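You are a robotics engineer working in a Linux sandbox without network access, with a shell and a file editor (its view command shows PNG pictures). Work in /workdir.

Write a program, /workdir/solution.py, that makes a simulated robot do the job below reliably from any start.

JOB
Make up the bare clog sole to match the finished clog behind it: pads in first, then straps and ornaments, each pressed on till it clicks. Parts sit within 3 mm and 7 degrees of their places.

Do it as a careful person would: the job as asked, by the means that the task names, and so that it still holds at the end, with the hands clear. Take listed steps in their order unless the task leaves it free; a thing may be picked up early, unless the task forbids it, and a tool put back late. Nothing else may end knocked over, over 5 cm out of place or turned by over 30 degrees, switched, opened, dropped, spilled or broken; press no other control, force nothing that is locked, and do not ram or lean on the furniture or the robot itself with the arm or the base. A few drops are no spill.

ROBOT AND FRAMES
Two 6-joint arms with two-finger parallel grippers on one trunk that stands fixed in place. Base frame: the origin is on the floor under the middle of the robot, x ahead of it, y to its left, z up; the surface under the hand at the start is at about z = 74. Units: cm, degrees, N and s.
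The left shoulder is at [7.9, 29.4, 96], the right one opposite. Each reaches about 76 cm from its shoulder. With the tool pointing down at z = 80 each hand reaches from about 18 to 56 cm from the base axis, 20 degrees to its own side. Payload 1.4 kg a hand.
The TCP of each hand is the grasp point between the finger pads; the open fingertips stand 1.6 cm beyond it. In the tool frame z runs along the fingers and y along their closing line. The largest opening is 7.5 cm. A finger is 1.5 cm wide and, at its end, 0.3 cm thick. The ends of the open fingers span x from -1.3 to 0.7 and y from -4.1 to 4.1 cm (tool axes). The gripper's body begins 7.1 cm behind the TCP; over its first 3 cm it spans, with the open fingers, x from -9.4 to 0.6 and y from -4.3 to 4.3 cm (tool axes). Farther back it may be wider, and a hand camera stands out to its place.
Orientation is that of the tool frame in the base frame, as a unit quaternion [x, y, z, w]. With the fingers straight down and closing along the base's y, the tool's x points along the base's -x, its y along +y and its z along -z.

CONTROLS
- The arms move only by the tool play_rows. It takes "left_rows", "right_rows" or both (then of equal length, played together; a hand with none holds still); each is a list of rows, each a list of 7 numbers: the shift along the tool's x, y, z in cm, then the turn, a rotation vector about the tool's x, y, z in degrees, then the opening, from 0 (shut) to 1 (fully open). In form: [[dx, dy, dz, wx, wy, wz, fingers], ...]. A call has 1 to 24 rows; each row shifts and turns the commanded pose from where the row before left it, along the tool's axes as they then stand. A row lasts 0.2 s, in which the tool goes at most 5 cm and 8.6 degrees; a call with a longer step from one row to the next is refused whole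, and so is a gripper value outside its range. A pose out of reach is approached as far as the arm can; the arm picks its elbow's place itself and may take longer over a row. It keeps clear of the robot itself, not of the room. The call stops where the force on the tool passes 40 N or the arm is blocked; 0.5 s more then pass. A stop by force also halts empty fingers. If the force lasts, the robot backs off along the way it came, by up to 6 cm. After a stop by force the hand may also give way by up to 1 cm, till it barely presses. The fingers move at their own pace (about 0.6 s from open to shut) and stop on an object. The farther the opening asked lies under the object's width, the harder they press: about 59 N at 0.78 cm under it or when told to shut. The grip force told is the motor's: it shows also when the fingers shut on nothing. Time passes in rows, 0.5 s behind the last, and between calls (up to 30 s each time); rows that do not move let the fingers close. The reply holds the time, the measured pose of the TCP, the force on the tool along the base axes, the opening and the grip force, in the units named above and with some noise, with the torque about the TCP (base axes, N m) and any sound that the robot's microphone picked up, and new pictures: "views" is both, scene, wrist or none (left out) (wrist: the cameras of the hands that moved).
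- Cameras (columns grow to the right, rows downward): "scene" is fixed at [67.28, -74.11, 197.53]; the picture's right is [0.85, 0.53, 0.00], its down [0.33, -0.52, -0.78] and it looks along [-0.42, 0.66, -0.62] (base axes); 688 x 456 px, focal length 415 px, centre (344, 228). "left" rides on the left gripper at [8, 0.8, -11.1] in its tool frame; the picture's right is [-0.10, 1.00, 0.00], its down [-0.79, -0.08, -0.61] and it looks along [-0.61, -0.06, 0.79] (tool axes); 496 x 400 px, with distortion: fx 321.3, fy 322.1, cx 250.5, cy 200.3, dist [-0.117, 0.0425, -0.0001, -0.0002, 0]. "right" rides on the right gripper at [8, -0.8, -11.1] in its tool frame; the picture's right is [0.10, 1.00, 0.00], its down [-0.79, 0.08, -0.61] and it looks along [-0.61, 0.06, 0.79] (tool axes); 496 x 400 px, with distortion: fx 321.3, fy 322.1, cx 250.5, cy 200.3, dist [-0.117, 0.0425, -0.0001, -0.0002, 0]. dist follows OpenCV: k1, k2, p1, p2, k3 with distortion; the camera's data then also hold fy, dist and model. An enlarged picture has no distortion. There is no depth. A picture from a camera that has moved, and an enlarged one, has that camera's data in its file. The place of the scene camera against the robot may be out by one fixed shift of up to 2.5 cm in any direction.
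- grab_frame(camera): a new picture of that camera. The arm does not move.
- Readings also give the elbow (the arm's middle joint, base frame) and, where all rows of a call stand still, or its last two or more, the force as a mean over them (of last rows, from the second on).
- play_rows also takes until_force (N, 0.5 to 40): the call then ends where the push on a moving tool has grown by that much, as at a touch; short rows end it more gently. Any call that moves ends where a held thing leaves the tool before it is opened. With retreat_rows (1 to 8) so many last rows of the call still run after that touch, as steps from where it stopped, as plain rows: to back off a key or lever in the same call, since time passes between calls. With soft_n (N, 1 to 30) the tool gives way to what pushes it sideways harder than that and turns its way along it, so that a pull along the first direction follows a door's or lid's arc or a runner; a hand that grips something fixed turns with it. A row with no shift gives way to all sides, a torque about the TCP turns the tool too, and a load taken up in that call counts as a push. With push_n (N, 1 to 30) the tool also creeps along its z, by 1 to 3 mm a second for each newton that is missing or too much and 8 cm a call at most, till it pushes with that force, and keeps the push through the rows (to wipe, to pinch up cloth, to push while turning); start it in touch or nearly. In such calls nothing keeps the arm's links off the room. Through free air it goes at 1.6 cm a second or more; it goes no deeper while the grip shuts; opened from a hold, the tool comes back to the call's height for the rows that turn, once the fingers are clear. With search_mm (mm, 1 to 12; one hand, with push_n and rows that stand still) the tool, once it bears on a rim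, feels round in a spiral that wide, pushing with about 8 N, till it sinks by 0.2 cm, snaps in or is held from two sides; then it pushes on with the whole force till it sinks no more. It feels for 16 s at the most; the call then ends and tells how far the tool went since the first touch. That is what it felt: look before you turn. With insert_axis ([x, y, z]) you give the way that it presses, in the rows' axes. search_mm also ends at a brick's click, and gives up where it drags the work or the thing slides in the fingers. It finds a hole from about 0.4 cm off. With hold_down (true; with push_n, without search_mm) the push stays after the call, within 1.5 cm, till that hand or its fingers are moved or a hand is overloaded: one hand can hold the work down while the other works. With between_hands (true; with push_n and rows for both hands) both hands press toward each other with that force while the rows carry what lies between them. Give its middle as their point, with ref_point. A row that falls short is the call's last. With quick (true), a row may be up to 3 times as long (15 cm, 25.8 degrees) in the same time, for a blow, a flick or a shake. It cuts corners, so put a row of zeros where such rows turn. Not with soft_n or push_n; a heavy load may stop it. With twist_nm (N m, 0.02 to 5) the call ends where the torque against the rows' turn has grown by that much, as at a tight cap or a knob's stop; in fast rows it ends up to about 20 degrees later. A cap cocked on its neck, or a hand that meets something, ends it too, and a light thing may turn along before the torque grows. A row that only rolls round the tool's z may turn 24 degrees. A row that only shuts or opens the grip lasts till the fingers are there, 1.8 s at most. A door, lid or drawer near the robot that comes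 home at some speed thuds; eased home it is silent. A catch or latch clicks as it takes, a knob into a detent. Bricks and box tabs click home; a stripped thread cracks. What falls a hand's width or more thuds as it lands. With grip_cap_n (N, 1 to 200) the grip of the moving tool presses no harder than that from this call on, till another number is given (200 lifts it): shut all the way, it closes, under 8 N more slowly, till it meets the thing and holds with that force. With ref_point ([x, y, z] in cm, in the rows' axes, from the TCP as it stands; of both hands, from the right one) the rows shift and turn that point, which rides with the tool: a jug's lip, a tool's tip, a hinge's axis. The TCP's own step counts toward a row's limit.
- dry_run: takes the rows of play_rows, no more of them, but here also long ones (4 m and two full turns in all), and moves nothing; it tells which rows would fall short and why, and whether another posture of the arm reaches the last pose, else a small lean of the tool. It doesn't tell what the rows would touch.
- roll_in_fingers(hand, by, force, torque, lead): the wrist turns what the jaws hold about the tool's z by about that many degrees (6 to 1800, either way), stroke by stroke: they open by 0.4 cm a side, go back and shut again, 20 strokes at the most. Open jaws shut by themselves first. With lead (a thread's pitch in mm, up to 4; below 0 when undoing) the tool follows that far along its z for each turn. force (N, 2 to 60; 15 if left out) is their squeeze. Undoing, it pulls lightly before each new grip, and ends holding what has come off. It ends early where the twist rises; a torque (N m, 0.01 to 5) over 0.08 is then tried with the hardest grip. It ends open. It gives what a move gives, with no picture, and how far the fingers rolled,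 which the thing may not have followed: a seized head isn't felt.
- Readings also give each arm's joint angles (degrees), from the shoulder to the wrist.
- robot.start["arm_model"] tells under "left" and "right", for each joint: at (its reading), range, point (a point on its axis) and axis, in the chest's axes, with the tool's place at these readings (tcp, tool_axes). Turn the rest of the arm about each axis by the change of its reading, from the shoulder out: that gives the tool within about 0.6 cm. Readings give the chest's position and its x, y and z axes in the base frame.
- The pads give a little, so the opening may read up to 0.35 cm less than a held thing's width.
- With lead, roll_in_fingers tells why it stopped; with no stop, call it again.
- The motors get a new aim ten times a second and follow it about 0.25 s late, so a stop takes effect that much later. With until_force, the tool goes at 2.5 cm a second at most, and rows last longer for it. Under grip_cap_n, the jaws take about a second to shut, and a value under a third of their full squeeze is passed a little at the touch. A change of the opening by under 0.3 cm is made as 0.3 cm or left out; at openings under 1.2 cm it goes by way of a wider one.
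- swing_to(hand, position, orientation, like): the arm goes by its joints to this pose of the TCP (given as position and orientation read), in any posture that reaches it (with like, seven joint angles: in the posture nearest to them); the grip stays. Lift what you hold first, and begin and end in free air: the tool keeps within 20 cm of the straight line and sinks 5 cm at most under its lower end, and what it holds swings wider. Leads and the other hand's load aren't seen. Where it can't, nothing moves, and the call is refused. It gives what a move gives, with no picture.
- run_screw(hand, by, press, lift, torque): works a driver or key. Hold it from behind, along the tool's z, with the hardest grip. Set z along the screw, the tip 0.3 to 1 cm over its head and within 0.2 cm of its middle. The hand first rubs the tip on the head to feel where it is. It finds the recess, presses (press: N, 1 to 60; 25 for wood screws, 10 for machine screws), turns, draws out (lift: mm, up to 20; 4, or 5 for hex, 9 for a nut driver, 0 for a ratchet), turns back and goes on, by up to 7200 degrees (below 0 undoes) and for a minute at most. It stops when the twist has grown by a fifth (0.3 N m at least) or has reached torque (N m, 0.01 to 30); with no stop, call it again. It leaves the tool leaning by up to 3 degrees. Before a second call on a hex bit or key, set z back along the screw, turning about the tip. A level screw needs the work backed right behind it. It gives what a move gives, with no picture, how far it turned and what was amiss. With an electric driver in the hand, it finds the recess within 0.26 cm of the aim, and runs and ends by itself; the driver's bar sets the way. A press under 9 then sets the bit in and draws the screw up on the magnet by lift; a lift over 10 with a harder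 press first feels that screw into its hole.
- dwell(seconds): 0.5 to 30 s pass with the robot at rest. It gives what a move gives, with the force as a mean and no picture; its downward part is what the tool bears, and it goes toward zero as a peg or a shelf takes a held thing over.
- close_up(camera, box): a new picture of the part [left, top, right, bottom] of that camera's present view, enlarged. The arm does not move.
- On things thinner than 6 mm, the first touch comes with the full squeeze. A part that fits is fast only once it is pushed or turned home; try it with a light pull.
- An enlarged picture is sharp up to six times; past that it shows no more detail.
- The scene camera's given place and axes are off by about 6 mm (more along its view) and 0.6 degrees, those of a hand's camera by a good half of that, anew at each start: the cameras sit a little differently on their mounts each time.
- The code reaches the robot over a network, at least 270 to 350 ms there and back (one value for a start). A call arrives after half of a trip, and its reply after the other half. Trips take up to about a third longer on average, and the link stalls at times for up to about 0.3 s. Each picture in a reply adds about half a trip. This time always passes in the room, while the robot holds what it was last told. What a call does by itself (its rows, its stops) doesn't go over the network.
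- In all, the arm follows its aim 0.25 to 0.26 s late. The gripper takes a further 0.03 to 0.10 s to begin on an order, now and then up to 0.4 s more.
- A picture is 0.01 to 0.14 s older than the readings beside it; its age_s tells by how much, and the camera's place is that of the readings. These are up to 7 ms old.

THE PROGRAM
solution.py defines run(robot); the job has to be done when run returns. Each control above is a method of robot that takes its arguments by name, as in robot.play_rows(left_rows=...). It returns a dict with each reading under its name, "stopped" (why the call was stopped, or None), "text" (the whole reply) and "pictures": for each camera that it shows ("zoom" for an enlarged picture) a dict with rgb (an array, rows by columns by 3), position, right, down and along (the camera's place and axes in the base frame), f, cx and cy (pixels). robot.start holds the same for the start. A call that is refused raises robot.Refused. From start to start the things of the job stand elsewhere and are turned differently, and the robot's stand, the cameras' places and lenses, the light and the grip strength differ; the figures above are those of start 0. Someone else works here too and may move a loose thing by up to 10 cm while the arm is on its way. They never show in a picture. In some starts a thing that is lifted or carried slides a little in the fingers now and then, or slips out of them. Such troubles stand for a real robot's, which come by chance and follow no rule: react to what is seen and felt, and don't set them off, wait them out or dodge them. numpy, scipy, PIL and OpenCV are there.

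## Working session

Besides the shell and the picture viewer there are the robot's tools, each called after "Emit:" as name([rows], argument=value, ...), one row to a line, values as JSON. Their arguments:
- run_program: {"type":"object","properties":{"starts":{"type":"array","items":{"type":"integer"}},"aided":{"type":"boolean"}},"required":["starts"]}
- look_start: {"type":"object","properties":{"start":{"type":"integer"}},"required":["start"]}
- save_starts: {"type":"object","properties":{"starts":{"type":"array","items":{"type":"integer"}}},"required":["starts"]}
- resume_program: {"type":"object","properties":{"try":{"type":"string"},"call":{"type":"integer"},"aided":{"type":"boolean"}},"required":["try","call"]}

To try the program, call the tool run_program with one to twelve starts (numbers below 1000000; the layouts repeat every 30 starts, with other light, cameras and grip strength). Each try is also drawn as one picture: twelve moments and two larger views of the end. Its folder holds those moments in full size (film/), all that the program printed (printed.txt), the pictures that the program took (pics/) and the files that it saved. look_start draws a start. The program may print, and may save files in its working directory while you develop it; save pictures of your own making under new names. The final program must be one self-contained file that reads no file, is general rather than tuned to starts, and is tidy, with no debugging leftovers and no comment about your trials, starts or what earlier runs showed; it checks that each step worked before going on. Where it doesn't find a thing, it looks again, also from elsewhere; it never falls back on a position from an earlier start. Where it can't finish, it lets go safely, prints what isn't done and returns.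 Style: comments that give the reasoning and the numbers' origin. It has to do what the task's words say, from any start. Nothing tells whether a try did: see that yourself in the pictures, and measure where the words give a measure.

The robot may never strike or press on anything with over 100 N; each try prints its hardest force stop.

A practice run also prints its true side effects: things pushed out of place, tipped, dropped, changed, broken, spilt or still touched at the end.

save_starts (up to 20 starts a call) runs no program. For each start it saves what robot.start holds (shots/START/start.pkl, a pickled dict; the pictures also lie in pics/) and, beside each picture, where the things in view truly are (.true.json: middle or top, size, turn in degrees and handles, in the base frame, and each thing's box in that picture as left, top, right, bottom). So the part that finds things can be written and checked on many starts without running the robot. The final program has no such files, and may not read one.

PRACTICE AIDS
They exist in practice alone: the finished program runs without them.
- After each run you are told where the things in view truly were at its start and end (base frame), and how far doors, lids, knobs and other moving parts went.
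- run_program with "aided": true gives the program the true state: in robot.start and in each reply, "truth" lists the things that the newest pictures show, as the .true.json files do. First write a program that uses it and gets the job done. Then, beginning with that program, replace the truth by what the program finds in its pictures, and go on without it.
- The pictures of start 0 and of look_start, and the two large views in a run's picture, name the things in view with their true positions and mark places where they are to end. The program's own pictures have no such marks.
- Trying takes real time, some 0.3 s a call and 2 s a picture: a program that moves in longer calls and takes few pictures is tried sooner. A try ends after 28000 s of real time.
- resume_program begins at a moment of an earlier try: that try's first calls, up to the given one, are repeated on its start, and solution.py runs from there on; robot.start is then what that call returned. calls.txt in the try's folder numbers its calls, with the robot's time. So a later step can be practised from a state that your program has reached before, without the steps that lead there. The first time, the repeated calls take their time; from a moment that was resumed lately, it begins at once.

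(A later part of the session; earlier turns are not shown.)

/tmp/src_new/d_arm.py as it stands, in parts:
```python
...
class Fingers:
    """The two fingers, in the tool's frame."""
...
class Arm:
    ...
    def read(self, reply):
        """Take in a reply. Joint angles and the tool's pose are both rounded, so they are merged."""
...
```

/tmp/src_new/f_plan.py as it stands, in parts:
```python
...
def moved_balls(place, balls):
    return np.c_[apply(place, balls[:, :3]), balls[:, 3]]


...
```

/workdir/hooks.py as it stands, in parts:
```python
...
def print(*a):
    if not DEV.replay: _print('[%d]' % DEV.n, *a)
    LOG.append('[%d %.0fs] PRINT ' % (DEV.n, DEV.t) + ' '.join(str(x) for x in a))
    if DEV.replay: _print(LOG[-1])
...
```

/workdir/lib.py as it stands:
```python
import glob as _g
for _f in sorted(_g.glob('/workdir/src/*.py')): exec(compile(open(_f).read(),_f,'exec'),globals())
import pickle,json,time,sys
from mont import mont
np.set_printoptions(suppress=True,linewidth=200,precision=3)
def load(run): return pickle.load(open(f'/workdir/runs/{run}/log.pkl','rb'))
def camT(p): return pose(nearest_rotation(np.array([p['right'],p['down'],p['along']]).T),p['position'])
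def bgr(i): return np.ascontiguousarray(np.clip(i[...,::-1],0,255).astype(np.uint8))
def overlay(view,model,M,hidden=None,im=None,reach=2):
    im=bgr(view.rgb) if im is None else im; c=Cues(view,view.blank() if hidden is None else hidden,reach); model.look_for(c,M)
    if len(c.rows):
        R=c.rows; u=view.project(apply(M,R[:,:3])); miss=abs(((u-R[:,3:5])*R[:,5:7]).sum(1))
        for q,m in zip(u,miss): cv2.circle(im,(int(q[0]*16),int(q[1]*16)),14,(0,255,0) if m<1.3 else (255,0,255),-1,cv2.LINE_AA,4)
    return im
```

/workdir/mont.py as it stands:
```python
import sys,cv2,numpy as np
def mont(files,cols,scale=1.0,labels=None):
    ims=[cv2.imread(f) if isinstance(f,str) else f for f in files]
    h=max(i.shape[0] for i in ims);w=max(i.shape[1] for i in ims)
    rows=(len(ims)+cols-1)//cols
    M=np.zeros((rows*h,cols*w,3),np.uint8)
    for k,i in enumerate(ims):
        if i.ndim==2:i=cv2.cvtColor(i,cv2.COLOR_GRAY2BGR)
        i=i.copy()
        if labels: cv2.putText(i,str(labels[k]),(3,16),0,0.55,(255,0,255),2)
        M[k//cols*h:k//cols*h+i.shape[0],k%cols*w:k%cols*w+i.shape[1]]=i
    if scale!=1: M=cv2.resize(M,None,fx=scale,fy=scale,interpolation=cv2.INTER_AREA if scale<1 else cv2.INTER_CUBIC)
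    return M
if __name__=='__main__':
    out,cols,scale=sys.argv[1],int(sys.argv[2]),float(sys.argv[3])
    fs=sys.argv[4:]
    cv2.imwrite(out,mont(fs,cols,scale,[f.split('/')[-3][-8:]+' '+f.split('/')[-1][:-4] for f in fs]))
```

View /workdir/v/a.png

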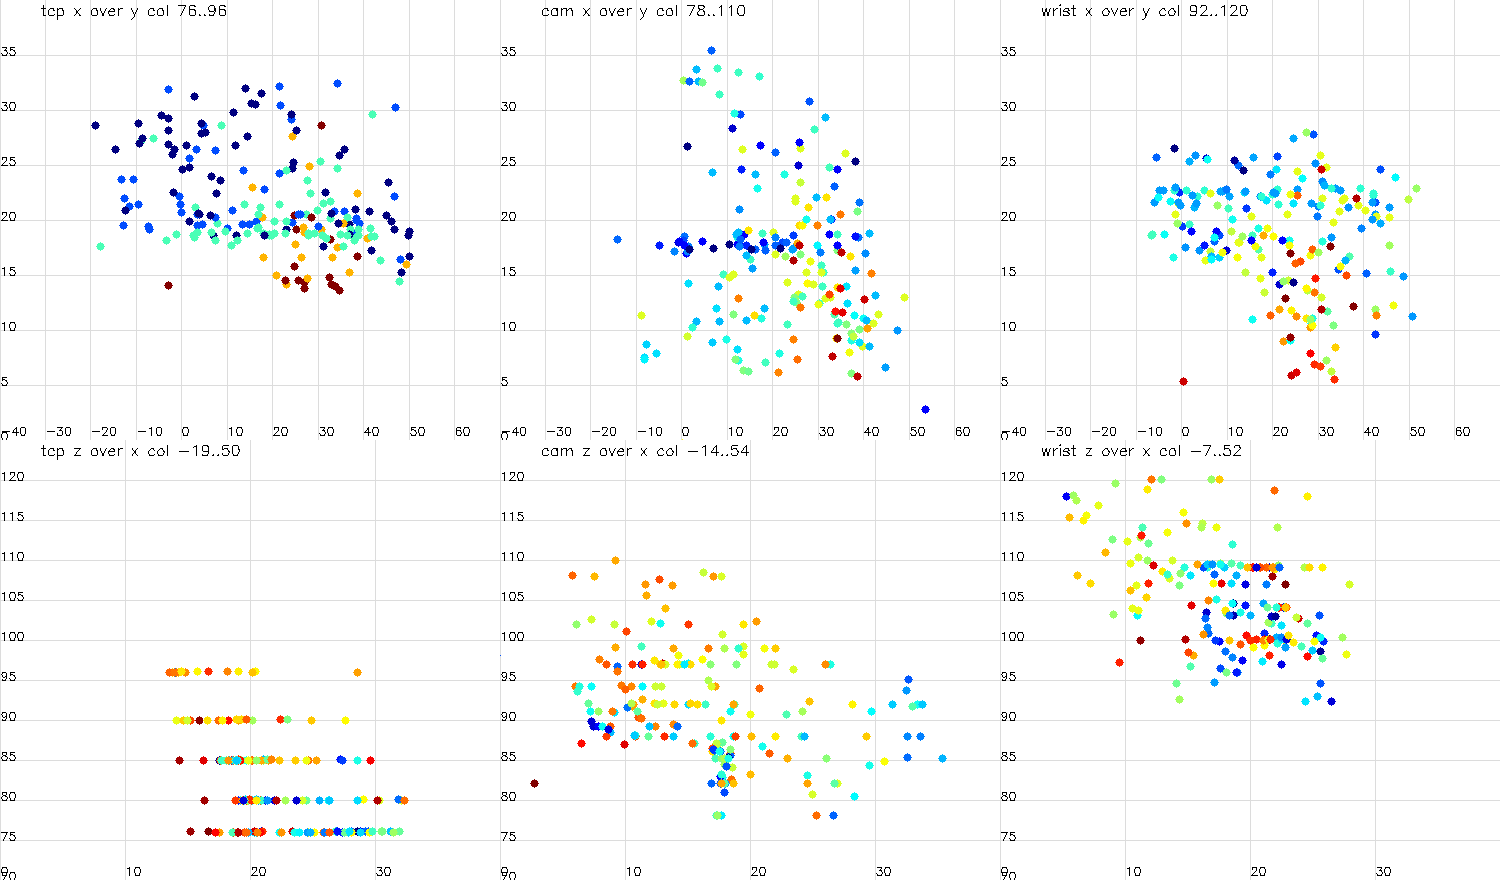

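```bash
cd /workdir; cat > t68.py <<'E'
exec(open('/workdir/lib.py').read())
rows=pickle.load(open('dryrows.pkl','rb'))
np.set_printoptions(suppress=True,precision=1,linewidth=200)
B=[moved_balls(r[0],Fingers(r[3]*7.5).balls) for r in rows]
def sd(p,b):
    out=np.maximum(np.array([-30,-p[1],p[2]])-b[:,:3],b[:,:3]-np.array([p[0],p[1],p[3]]))
    return np.linalg.norm(np.maximum(out,0),axis=1)+np.minimum(out.max(1),0)-b[:,3]
f=lambda p:np.array([sd(p,b).min()-p[4] for b in B])
res=least_squares(f,[14,42,78,84,2],loss='cauchy',f_scale=.3); print(res.x); m=f(res.x)
print(np.percentile(m,[0,2,5,10,25,50,60,70,75,80,90,95]))
for i in np.argsort(m):
    r=rows[i]
    if m[i]>1.2 or m[i]<-.8: print('%.1f'%m[i],'ball',Fingers(r[3]*7.5).balls[sd(res.x,B[i]).argmin()],'q',r[2].round(0),'tcp',r[0][:3,3],'cam',r[4],'camgap %.1f'%r[5])
E
python3 t68.py | sed -E 's/ +/ /g' | cut -c1-150
```

```text
[13.7 41.4 80.4 85.5 2.6]
[-2.7 -1.9 -1.9 -1.5 -0.7 0. 0.2 0.5 1.1 1.3 3. 6.3]
-2.7 ball [-0.8 -4.8 -6. 1.4] q [ 63. -39. 175. -1. 100. -55.] tcp [21.4 13.8 85. ] cam [20. 27.4 90.7] camgap 11.7
-2.0 ball [ 8.7 0. -12. 1.7] q [-33. -20. 162. -7. 77. -13.] tcp [29.6 42.1 85. ] cam [15.4 38.2 87.1] camgap 9.1
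-1.9 ball [-1.3 3.7 0.6 0.3] q [ -3. -18. 151. 59. 118. 114.] tcp [18.7 34.9 85. ] cam [24.2 22.5 91. ] camgap 16.3
-1.9 ball [ 8.7 0. -12. 1.7] q [ 49. -7. 153. -10. 106. 16.] tcp [28.6 8.8 85. ] cam [15.6 15.6 87.1] camgap 14.9
-1.9 ball [-3.9 4.1 -2.8 0.7] q [-53. -6. 146. 48. 77. 57.] tcp [20.2 36.5 85. ] cam [22. 31.8 98.9] camgap 15.0
-1.9 ball [ 8.7 0. -12. 1.7] q [-17. 7. 158. 15. 90. -42.] tcp [18.7 36.9 76. ] cam [10.9 40.6 88. ] camgap 11.1
-1.9 ball [ 8.7 0. -12. 1.7] q [-37. 11. 153. 16. 90. -35.] tcp [17.2 41.7 76. ] cam [ 8.5 41.3 88. ] camgap 11.2
-1.9 ball [ 8.7 0. -12. 1.7] q [ 15. 7. 158. 15. 90. 49.] tcp [19.1 23. 76. ] cam [11.9 18.1 88. ] camgap 12.6
-1.9 ball [ 8.7 0. -12. 1.7] q [ 52. 22. 135. 22. 90. 78.] tcp [18.6 6.9 76. ] cam [10.8 3.1 88. ] camgap 26.7
-1.9 ball [ 8.7 0. -12. 1.7] q [ 31. 10. 154. 16. 90. 58.] tcp [18.6 18.1 76. ] cam [10.8 14.2 88. ] camgap 15.9
-1.9 ball [ 8.7 0. -12. 1.7] q [ 44. 16. 145. 19. 90. 70.] tcp [18.6 12.1 76. ] cam [10.8 8.3 88. ] camgap 21.9
-1.8 ball [ 8.7 0. -12. 1.7] q [ 62. 36. 112. 33. 90. 15.] tcp [19.9 1.8 76. ] cam [13.9 8.1 88. ] camgap 22.0
-1.8 ball [-3.7 4.8 -6. 1.4] q [-41. 10. 154. 16. 90. 56.] tcp [21. 38.2 76. ] cam [22. 29.6 88. ] camgap 15.5
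-1.8 ball [-3.9 -4.1 -2.8 0.7] q [ 53. -3. 144. 49. 102. -50.] tcp [19.9 23. 85. ] cam [21.1 27.9 98.9] camgap 14.0
-1.8 ball [-3.9 -4.1 -2.8 0.7] q [ 66. 23. 113. 59. 97. -24.] tcp [19. 9.7 85. ] cam [19.1 14.7 98.9] camgap 15.8
-1.8 ball [ 0.2 -3.8 -1.3 0.4] q [ 65. 7. 131. 15. 78. -21.] tcp [18.7 -1.2 85. ] cam [18.4 12.3 91. ] camgap 20.1
-1.7 ball [-2.7 -3.8 -1.3 0.4] q [ 56. -5. 140. 45. 90. -51.] tcp [19.2 16.7 85. ] cam [21.7 25. 97. ] camgap 15.0
-1.7 ball [ 0.2 -3.8 -0.3 0.4] q [ 50. -13. 146. 33. 82. -30.] tcp [18.8 14.5 85. ] cam [16.9 26. 94.1] camgap 9.4
-1.6 ball [ 0.2 -3.8 -0.3 0.4] q [ 55. 10. 130. 54. 97. -24.] tcp [18.8 18.1 85. ] cam [18. 23.1 98.9] camgap 11.4
-1.6 ball [ 8.7 0. -12. 1.7] q [-13. 7. 158. 15. 90. -55.] tcp [19.6 36.8 76. ] cam [13.1 42.6 88. ] camgap 13.8
-1.6 ball [-0.8 -4.8 -6. 1.4] q [ 63. 34. 115. 31. 90. -14.] tcp [20.6 3.6 76. ] cam [18.7 12.1 88. ] camgap 21.1
-1.5 ball [ 0.2 3.8 -0.3 0.4] q [-18. -19. 151. 48. 90. 43.] tcp [18.6 30.9 85. ] cam [14.3 23.3 97. ] camgap 9.7
-1.4 ball [-5.3 -4.4 -4.4 1. ] q [ 26. 8. 149. 28. 44. -96.] tcp [19.6 13.3 80. ] cam [27. 25.9 82.1] camgap 21.7
-1.4 ball [-0.8 -4.8 -6. 1.4] q [ 59. 22. 122. 36. 90. -5.] tcp [20.2 7.4 80. ] cam [16.4 15.2 92. ] camgap 16.4
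-1.4 ball [0.3 3.7 1.3 0.3] q [-52. 11. 129. 55. 85. 17.] tcp [18.5 41.8 85. ] cam [16.7 37.1 98.9] camgap 10.2
-1.4 ball [ 8.7 0. -12. 1.7] q [ 47. 15. 168. -48. 79. 81.] tcp [20.5 3.4 80. ] cam [ 8.8 6.8 88.5] camgap 22.8
-1.3 ball [-2.7 -3.8 -1.3 0.4] q [ 68. 7. 128. 45. 90. -73.] tcp [19.7 7.9 85. ] cam [26.4 13.4 97. ] camgap 24.3
-1.3 ball [ -4.4 0. -20. 4. ] q [ 33. 41. 174. -81. 82. -102.] tcp [30.5 16.1 76. ] cam [30.8 28. 84.8] camgap 25.3
-1.3 ball [ 0.2 -3.8 -0.3 0.4] q [-30. -13. 147. 46. 90. -81.] tcp [18.5 42.3 85. ] cam [13. 49. 97.] camgap 18.7
-1.2 ball [-2.7 -3.8 -1.3 0.4] q [ 50. -17. 150. 47. 90. -89.] tcp [19.9 20.4 85. ] cam [26.5 26.1 97. ] camgap 19.1
-1.2 ball [-6.7 4.8 -6. 1.4] q [ -5. 5. 158. 21. 106. 104.] tcp [22.5 31.6 76. ] cam [26.1 20.5 85.1] camgap 21.5
-1.2 ball [-0.8 4.8 -6. 1.4] q [ 53. 10. 137. 38. 105. 108.] tcp [20.9 11.1 80. ] cam [14.2 1.5 89.1] camgap 28.5
-1.1 ball [-0.1 -4.1 -2.8 0.7] q [-65. -21. 157. 50. 44. -99.] tcp [19.1 37.1 85. ] cam [ 6.6 44.8 87.1] camgap 11.6
-1.1 ball [ 8.7 0. -12. 1.7] q [ 68. 29. 124. -19. 88. 1.] tcp [ 22. -12.6 80. ] cam [16.9 1.1 82.1] camgap 32.0
-1.1 ball [-1.9 -3.8 -0.3 0.4] q [ 55. 11. 123. 44. 60. -87.] tcp [18.9 3.5 85. ] cam [29.7 11.7 91. ] camgap 28.5
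-1.1 ball [ 0.2 3.8 -0.3 0.4] q [ 63. 22. 109. 49. 90. 102.] tcp [18.1 -3.4 85. ] cam [11.3 -8.8 97. ] camgap 34.6
-1.1 ball [ 0.2 -3.8 -1.3 0.4] q [ -7. -48. 164. 44. 67. -46.] tcp [18.8 28. 85. ] cam [ 9. 37.3 91. ] camgap 7.4
-1.1 ball [ -4.4 0. -16. 4. ] q [ 46. 26. 172. -64. 86. -59.] tcp [26.8 11.8 76. ] cam [25. 25.8 80.7] camgap 22.3
-1.1 ball [ 8.7 0. -12. 1.7] q [ 65. 31. 134. -31. 85. 89.] tcp [ 19.5 -12.8 80. ] cam [ 8.7 -7.7 88.8] camgap 35.0
-1.0 ball [ 8.7 0. -12. 1.7] q [ 27. -12. 163. 5. 72. -34.] tcp [22.8 18.3 80. ] cam [17. 30.5 86. ] camgap 9.3
-0.9 ball [ 8.7 0. -12. 1.7] q [ -3. 9. 158. -2. 95. -45.] tcp [26.4 35.7 76. ] cam [17. 40.3 86.5] camgap 14.7
-0.9 ball [ 0.2 -3.8 -0.3 0.4] q [-19. -16. 149. 47. 90. -56.] tcp [18.3 38.1 85. ] cam [11.4 43.4 97. ] camgap 13.2
-0.9 ball [-0.8 4.8 -6. 1.4] q [-39. 17. 153. 7. 136. 85.] tcp [16.7 50.1 76. ] cam [25.3 38.2 78.1] camgap 24.1
-0.9 ball [ 8.7 0. -12. 1.7] q [ 65. 37. 101. 12. 87. 12.] tcp [ 23.7 -13.4 80. ] cam [17.1 -1.6 86.3] camgap 31.1
-0.8 ball [-3.9 -2.4 -2.8 0.7] q [ 58. -23. 155. 32. 94. -70.] tcp [20.5 16.9 85. ] cam [23.4 26. 96.3] camgap 16.1
-0.8 ball [ 8.7 0. -12. 1.7] q [ 51. 19. 139. 6. 88. -6.] tcp [23.6 8.6 76. ] cam [17.2 18.4 85.1] camgap 17.0
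1.3 ball [-0.8 1.6 -6. 1.4] q [-29. -0. 151. 30. 90. -7.] tcp [18.8 37.7 80. ] cam [10.7 34.5 92. ] camgap 4.6
1.3 ball [-7.8 -2.9 -8.6 1.6] q [ 60. 26. 116. 38. 90. -88.] tcp [26.4 3.3 80. ] cam [33.8 7.9 92. ] camgap 32.3
1.3 ball [-7.8 -2.9 -8.6 1.6] q [ 56. 20. 125. 35. 90. -89.] tcp [26.3 7.4 80. ] cam [33.4 12.4 92. ] camgap 30.4
1.3 ball [ 0.2 -0.6 -1.3 0.4] q [ 46. -7. 142. 45. 90. -22.] tcp [18.6 19.4 85. ] cam [15.2 27.4 97. ] camgap 8.0
1.3 ball [ 0.2 -0.6 -1.3 0.4] q [ 65. 22. 108. 49. 90. 1.] tcp [18.6 2.6 85. ] cam [14.8 10.4 97. ] camgap 17.6
1.3 ball [ 0.2 0.6 -1.3 0.4] q [-35. -12. 147. 46. 90. 25.] tcp [18.6 36.5 85. ] cam [14.2 29. 97. ] camgap 6.9
1.3 ball [-0.8 1.6 -6. 1.4] q [-10. -5. 155. 30. 90. 29.] tcp [19.4 30.1 80. ] cam [12.6 24.6 92. ] camgap 7.2
1.4 ball [ 0.3 -0.5 1.3 0.3] q [ 69. -46. 154. 45. 104. -22.] tcp [16.6 17.9 90. ] cam [12.3 30. 97.4] camgap 6.0
1.4 ball [-0.1 0.9 -2.8 0.7] q [-14. -23. 153. 50. 90. 63.] tcp [18.8 29.1 85. ] cam [16.9 20.6 97. ] camgap 13.2
1.8 ball [ 0.3 -0.5 1.3 0.3] q [ 6. -49. 152. 61. 96. -55.] tcp [17.5 34.2 90. ] cam [ 10.1 40.8 101. ] camgap 12.0
1.8 ball [ 8.7 0. -12. 1.7] q [ 17. -44. 164. 30. 95. -23.] tcp [22.4 28.2 85. ] cam [10.6 34.3 91.7] camgap 5.9
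2.0 ball [0.3 0.5 1.3 0.3] q [ 16. -21. 140. 61. 90. 20.] tcp [17.8 25.1 90. ] cam [ 9.1 24.5 102. ] camgap 6.3
2.0 ball [-1.9 2.1 -0.3 0.4] q [-58. -59. 160. 54. 73. 62.] tcp [19.7 35.6 90. ] cam [ 17.8 25.5 100.7] camgap 13.1
2.1 ball [ 0.3 -3.7 1.3 0.3] q [ 26. -55. 161. 33. 68. -23.] tcp [20.2 17.9 90. ] cam [12.4 30.3 92.1] camgap 3.3
2.2 ball [ 0.2 3.8 -0.3 0.4] q [ -6. -10. 145. 45. 90. 22.] tcp [20.9 29.8 85. ] cam [13.2 25.7 97. ] camgap 7.0
2.2 ball [ 8.7 0. -12. 1.7] q [ 46. -44. 159. 20. 100. 10.] tcp [23. 15.6 90. ] cam [10.5 23.3 92.1] camgap 2.3
2.2 ball [ 8.7 0. -12. 1.7] q [ 18. -45. 160. 20. 97. 7.] tcp [27.6 24.4 90. ] cam [13.1 26.6 92.1] camgap 1.9
2.2 ball [ 8.7 0. -12. 1.7] q [ 55. -39. 153. 68. 136. 92.] tcp [18.9 27. 90. ] cam [ 7.1 18.3 92.1] camgap 7.3
2.3 ball [ 0.3 -2. 0.6 0.3] q [ 22. -59. 156. 55. 102. -28.] tcp [19.1 30.7 90. ] cam [ 8. 36.8 97.6] camgap 7.1
2.4 ball [-0.1 -2.4 -2.8 0.7] q [ 40. -15. 148. 31. 89. -2.] tcp [21.1 17.4 85. ] cam [12.5 25.2 94.1] camgap 5.3
2.5 ball [-1.9 0.6 -0.3 0.4] q [-86. -66. 167. 45. 57. 45.] tcp [18.3 40.9 90. ] cam [16.2 28.3 97.6] camgap 10.3
2.6 ball [ 0.2 -2.1 -0.3 0.4] q [ 14. -10. 145. 45. 90. -14.] tcp [20.5 27.5 85. ] cam [12.9 31.6 97. ] camgap 5.4
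2.8 ball [ 8.7 0. -12. 1.7] q [ 14. -59. 163. 31. 95. -20.] tcp [24.9 28. 90. ] cam [11.4 33.5 92.6] camgap 5.0
2.9 ball [-0.1 -0.9 -2.8 0.7] q [-69. -14. 147. 32. 85. 2.] tcp [14.4 47.9 85. ] cam [ 9.7 37.4 94.3] camgap 5.7
3.0 ball [-1.3 -0.5 0.6 0.3] q [ 42. -50. 154. 62. 98. -80.] tcp [19.3 26.8 90. ] cam [ 20.5 35. 102.3] camgap 15.8
3.5 ball [-5.3 1.2 -4.4 1. ] q [-57. -70. 169. 38. 72. 70.] tcp [22.4 38.6 90. ] cam [19.5 26.6 98.2] camgap 13.5
4.3 ball [ 8.7 0. -12. 1.7] q [ 21. -15. 147. 32. 93. 12.] tcp [24.5 23.1 85. ] cam [12.9 24.8 94.1] camgap 6.2
4.5 ball [ 0.2 -0.6 -0.3 0.4] q [ -1. -8. 143. 45. 90. -12.] tcp [21.5 31.2 85. ] cam [12.9 32.8 97. ] camgap 5.7
4.6 ball [ 0.3 -3.7 1.3 0.3] q [ 92. -52. 143. 76. 117. -17.] tcp [14.5 22.9 96. ] cam [ 11.7 33.9 105.5] camgap 6.8
5.3 ball [ 0.3 -3.7 1.3 0.3] q [ 62. -48. 138. 78. 101. -31.] tcp [14.5 25.7 96. ] cam [ 11.6 35.4 106.9] camgap 9.2
5.4 ball [0.3 3.7 1.3 0.3] q [-31. -69. 151. 64. 57. 27.] tcp [19.1 25.2 96. ] cam [ 6.1 21.2 101.9] camgap 8.2
6.1 ball [-0.8 -3.7 1.3 0.3] q [ -2. -19. 129. 85. 95. -17.] tcp [14.1 33. 96. ] cam [ 9.2 34.3 109.9] camgap 7.1
6.2 ball [-0.8 -2. 1.3 0.3] q [-28. -20. 129. 87. 95. 50.] tcp [14.8 32.4 96. ] cam [ 16.3 24.5 108.5] camgap 12.9
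6.3 ball [ 8.7 0. -12. 1.7] q [-68. -28. 146. 33. 83. -2.] tcp [16. 49.5 90. ] cam [ 9.4 37.7 96.1] camgap 5.7
6.3 ball [-0.8 -3.7 1.3 0.3] q [ 29. -34. 133. 81. 90. -15.] tcp [13.8 27. 96. ] cam [ 7.6 33.1 108. ] camgap 6.0
6.3 ball [-0.2 0.5 1.3 0.3] q [-52. -40. 135. 85. 90. 64.] tcp [14. 33.7 96. ] cam [ 17.7 25.9 108. ] camgap 15.0
6.3 ball [-0.2 -0.5 1.3 0.3] q [-14. -35. 133. 82. 90. -40.] tcp [13.6 34.7 96. ] cam [ 5.8 38.6 108. ] camgap 10.8
6.3 ball [ 0.3 -3.7 1.3 0.3] q [ 46. -40. 135. 85. 90. -62.] tcp [14.3 26.9 96. ] cam [ 17.1 35.2 108. ] camgap 14.8
6.4 ball [-0.8 -0.5 1.3 0.3] q [ 89. -55. 144. 79. 118. -30.] tcp [15.8 24.9 96. ] cam [ 13.8 34.8 106.8] camgap 9.4
6.5 ball [ 0.3 -2. 1.3 0.3] q [ 91. 6. 107. 55. 135. 74.] tcp [14. -3. 96.] cam [-0.3 0.1 98.1] camgap 28.2
6.5 ball [ 0.3 -3.7 1.3 0.3] q [ 42. -67. 149. 54. 105. -18.] tcp [20.4 24.7 96. ] cam [ 9.3 34. 99.1] camgap 5.5
6.9 ball [0.3 0.5 1.3 0.3] q [-98. -60. 150. 67. 49. 14.] tcp [16.7 38.7 96. ] cam [ 12.1 26.1 102.3] camgap 5.9
7.1 ball [0.3 3.7 1.3 0.3] q [ -8. -51. 141. 61. 83. 18.] tcp [20.2 28.6 96. ] cam [ 7.3 25.5 102.6] camgap 6.3
7.3 ball [-0.8 -0.5 1.3 0.3] q [ 40. -62. 146. 76. 113. -59.] tcp [18.2 32.7 96. ] cam [ 12.8 40.2 107.6] camgap 14.9
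8.2 ball [ 8.7 0. -12. 1.7] q [ 4. -44. 146. 34. 102. 12.] tcp [28.6 30.8 96. ] cam [14.3 27.6 98.1] camgap 6.3
```

```bash
cd /workdir && ls && wc -l src/*.py && cat build.sh
```

```text
__pycache__
ba.pkl
build.sh
cal.pkl
dev.py
devlib.py
dryrows.pkl
e1.py
ed.py
exp.py
hooks.py
j.pkl
k.pkl
kin.py
lib.py
mont.py
orn.pkl
pics
raw.py
replay.py
runs
shots
sm.sh
solution.py
src
src_021
src_024
src_026
src_028
start0
straps.pkl
t1.py
t10.py
t11.py
t12.py
t13.py
t14.py
t15.py
t16.py
t17.py
t18.py
t19.py
t2.py
t20.py
t21.py
t22.py
t23.py
t24.py
t25.py
t26.py
t27.py
t28.py
t29.py
t3.py
t30.py
t31.py
t32.py
t33.py
t34.py
t35.py
t36.py
t37.py
t38.py
t39.py
t4.py
t40.py
t41.py
t42.py
t43.py
t44.py
t45.py
t46.py
t47.py
t48.py
t49.py
t5.py
t50.py
t51.py
t52.py
t53.py
t54.py
t55.py
t56.py
t57.py
t58.py
t59.py
t6.py
t60.py
t61.py
t62.py
t63.py
t64.py
t65.py
t66.py
t67.py
t68.py
t7.py
t8.py
t9.py
tab.py
tp.py
tp2.py
tp3.py
tp4.py
tr.py
u.py
v
x1.py
x10.py
x11.py
x12.py
x2.py
x3.py
x4.py
x5.py
x6.py
   118 src/a_base.py
   257 src/b_vision.py
   203 src/c_models.py
   370 src/d_arm.py
   117 src/e_find.py
   325 src/f_plan.py
   249 src/g_survey.py
   334 src/h_job.py
  1973 total
#!/bin/sh
# ./build.sh -> final program ; ./build.sh dev -> with logging harness
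cd /workdir
if [ "$1" = dev ]; then cat src/*.py dev.py hooks.py > solution.py; else cat src/*.py > solution.py; fi
python3 -m py_compile solution.py
```

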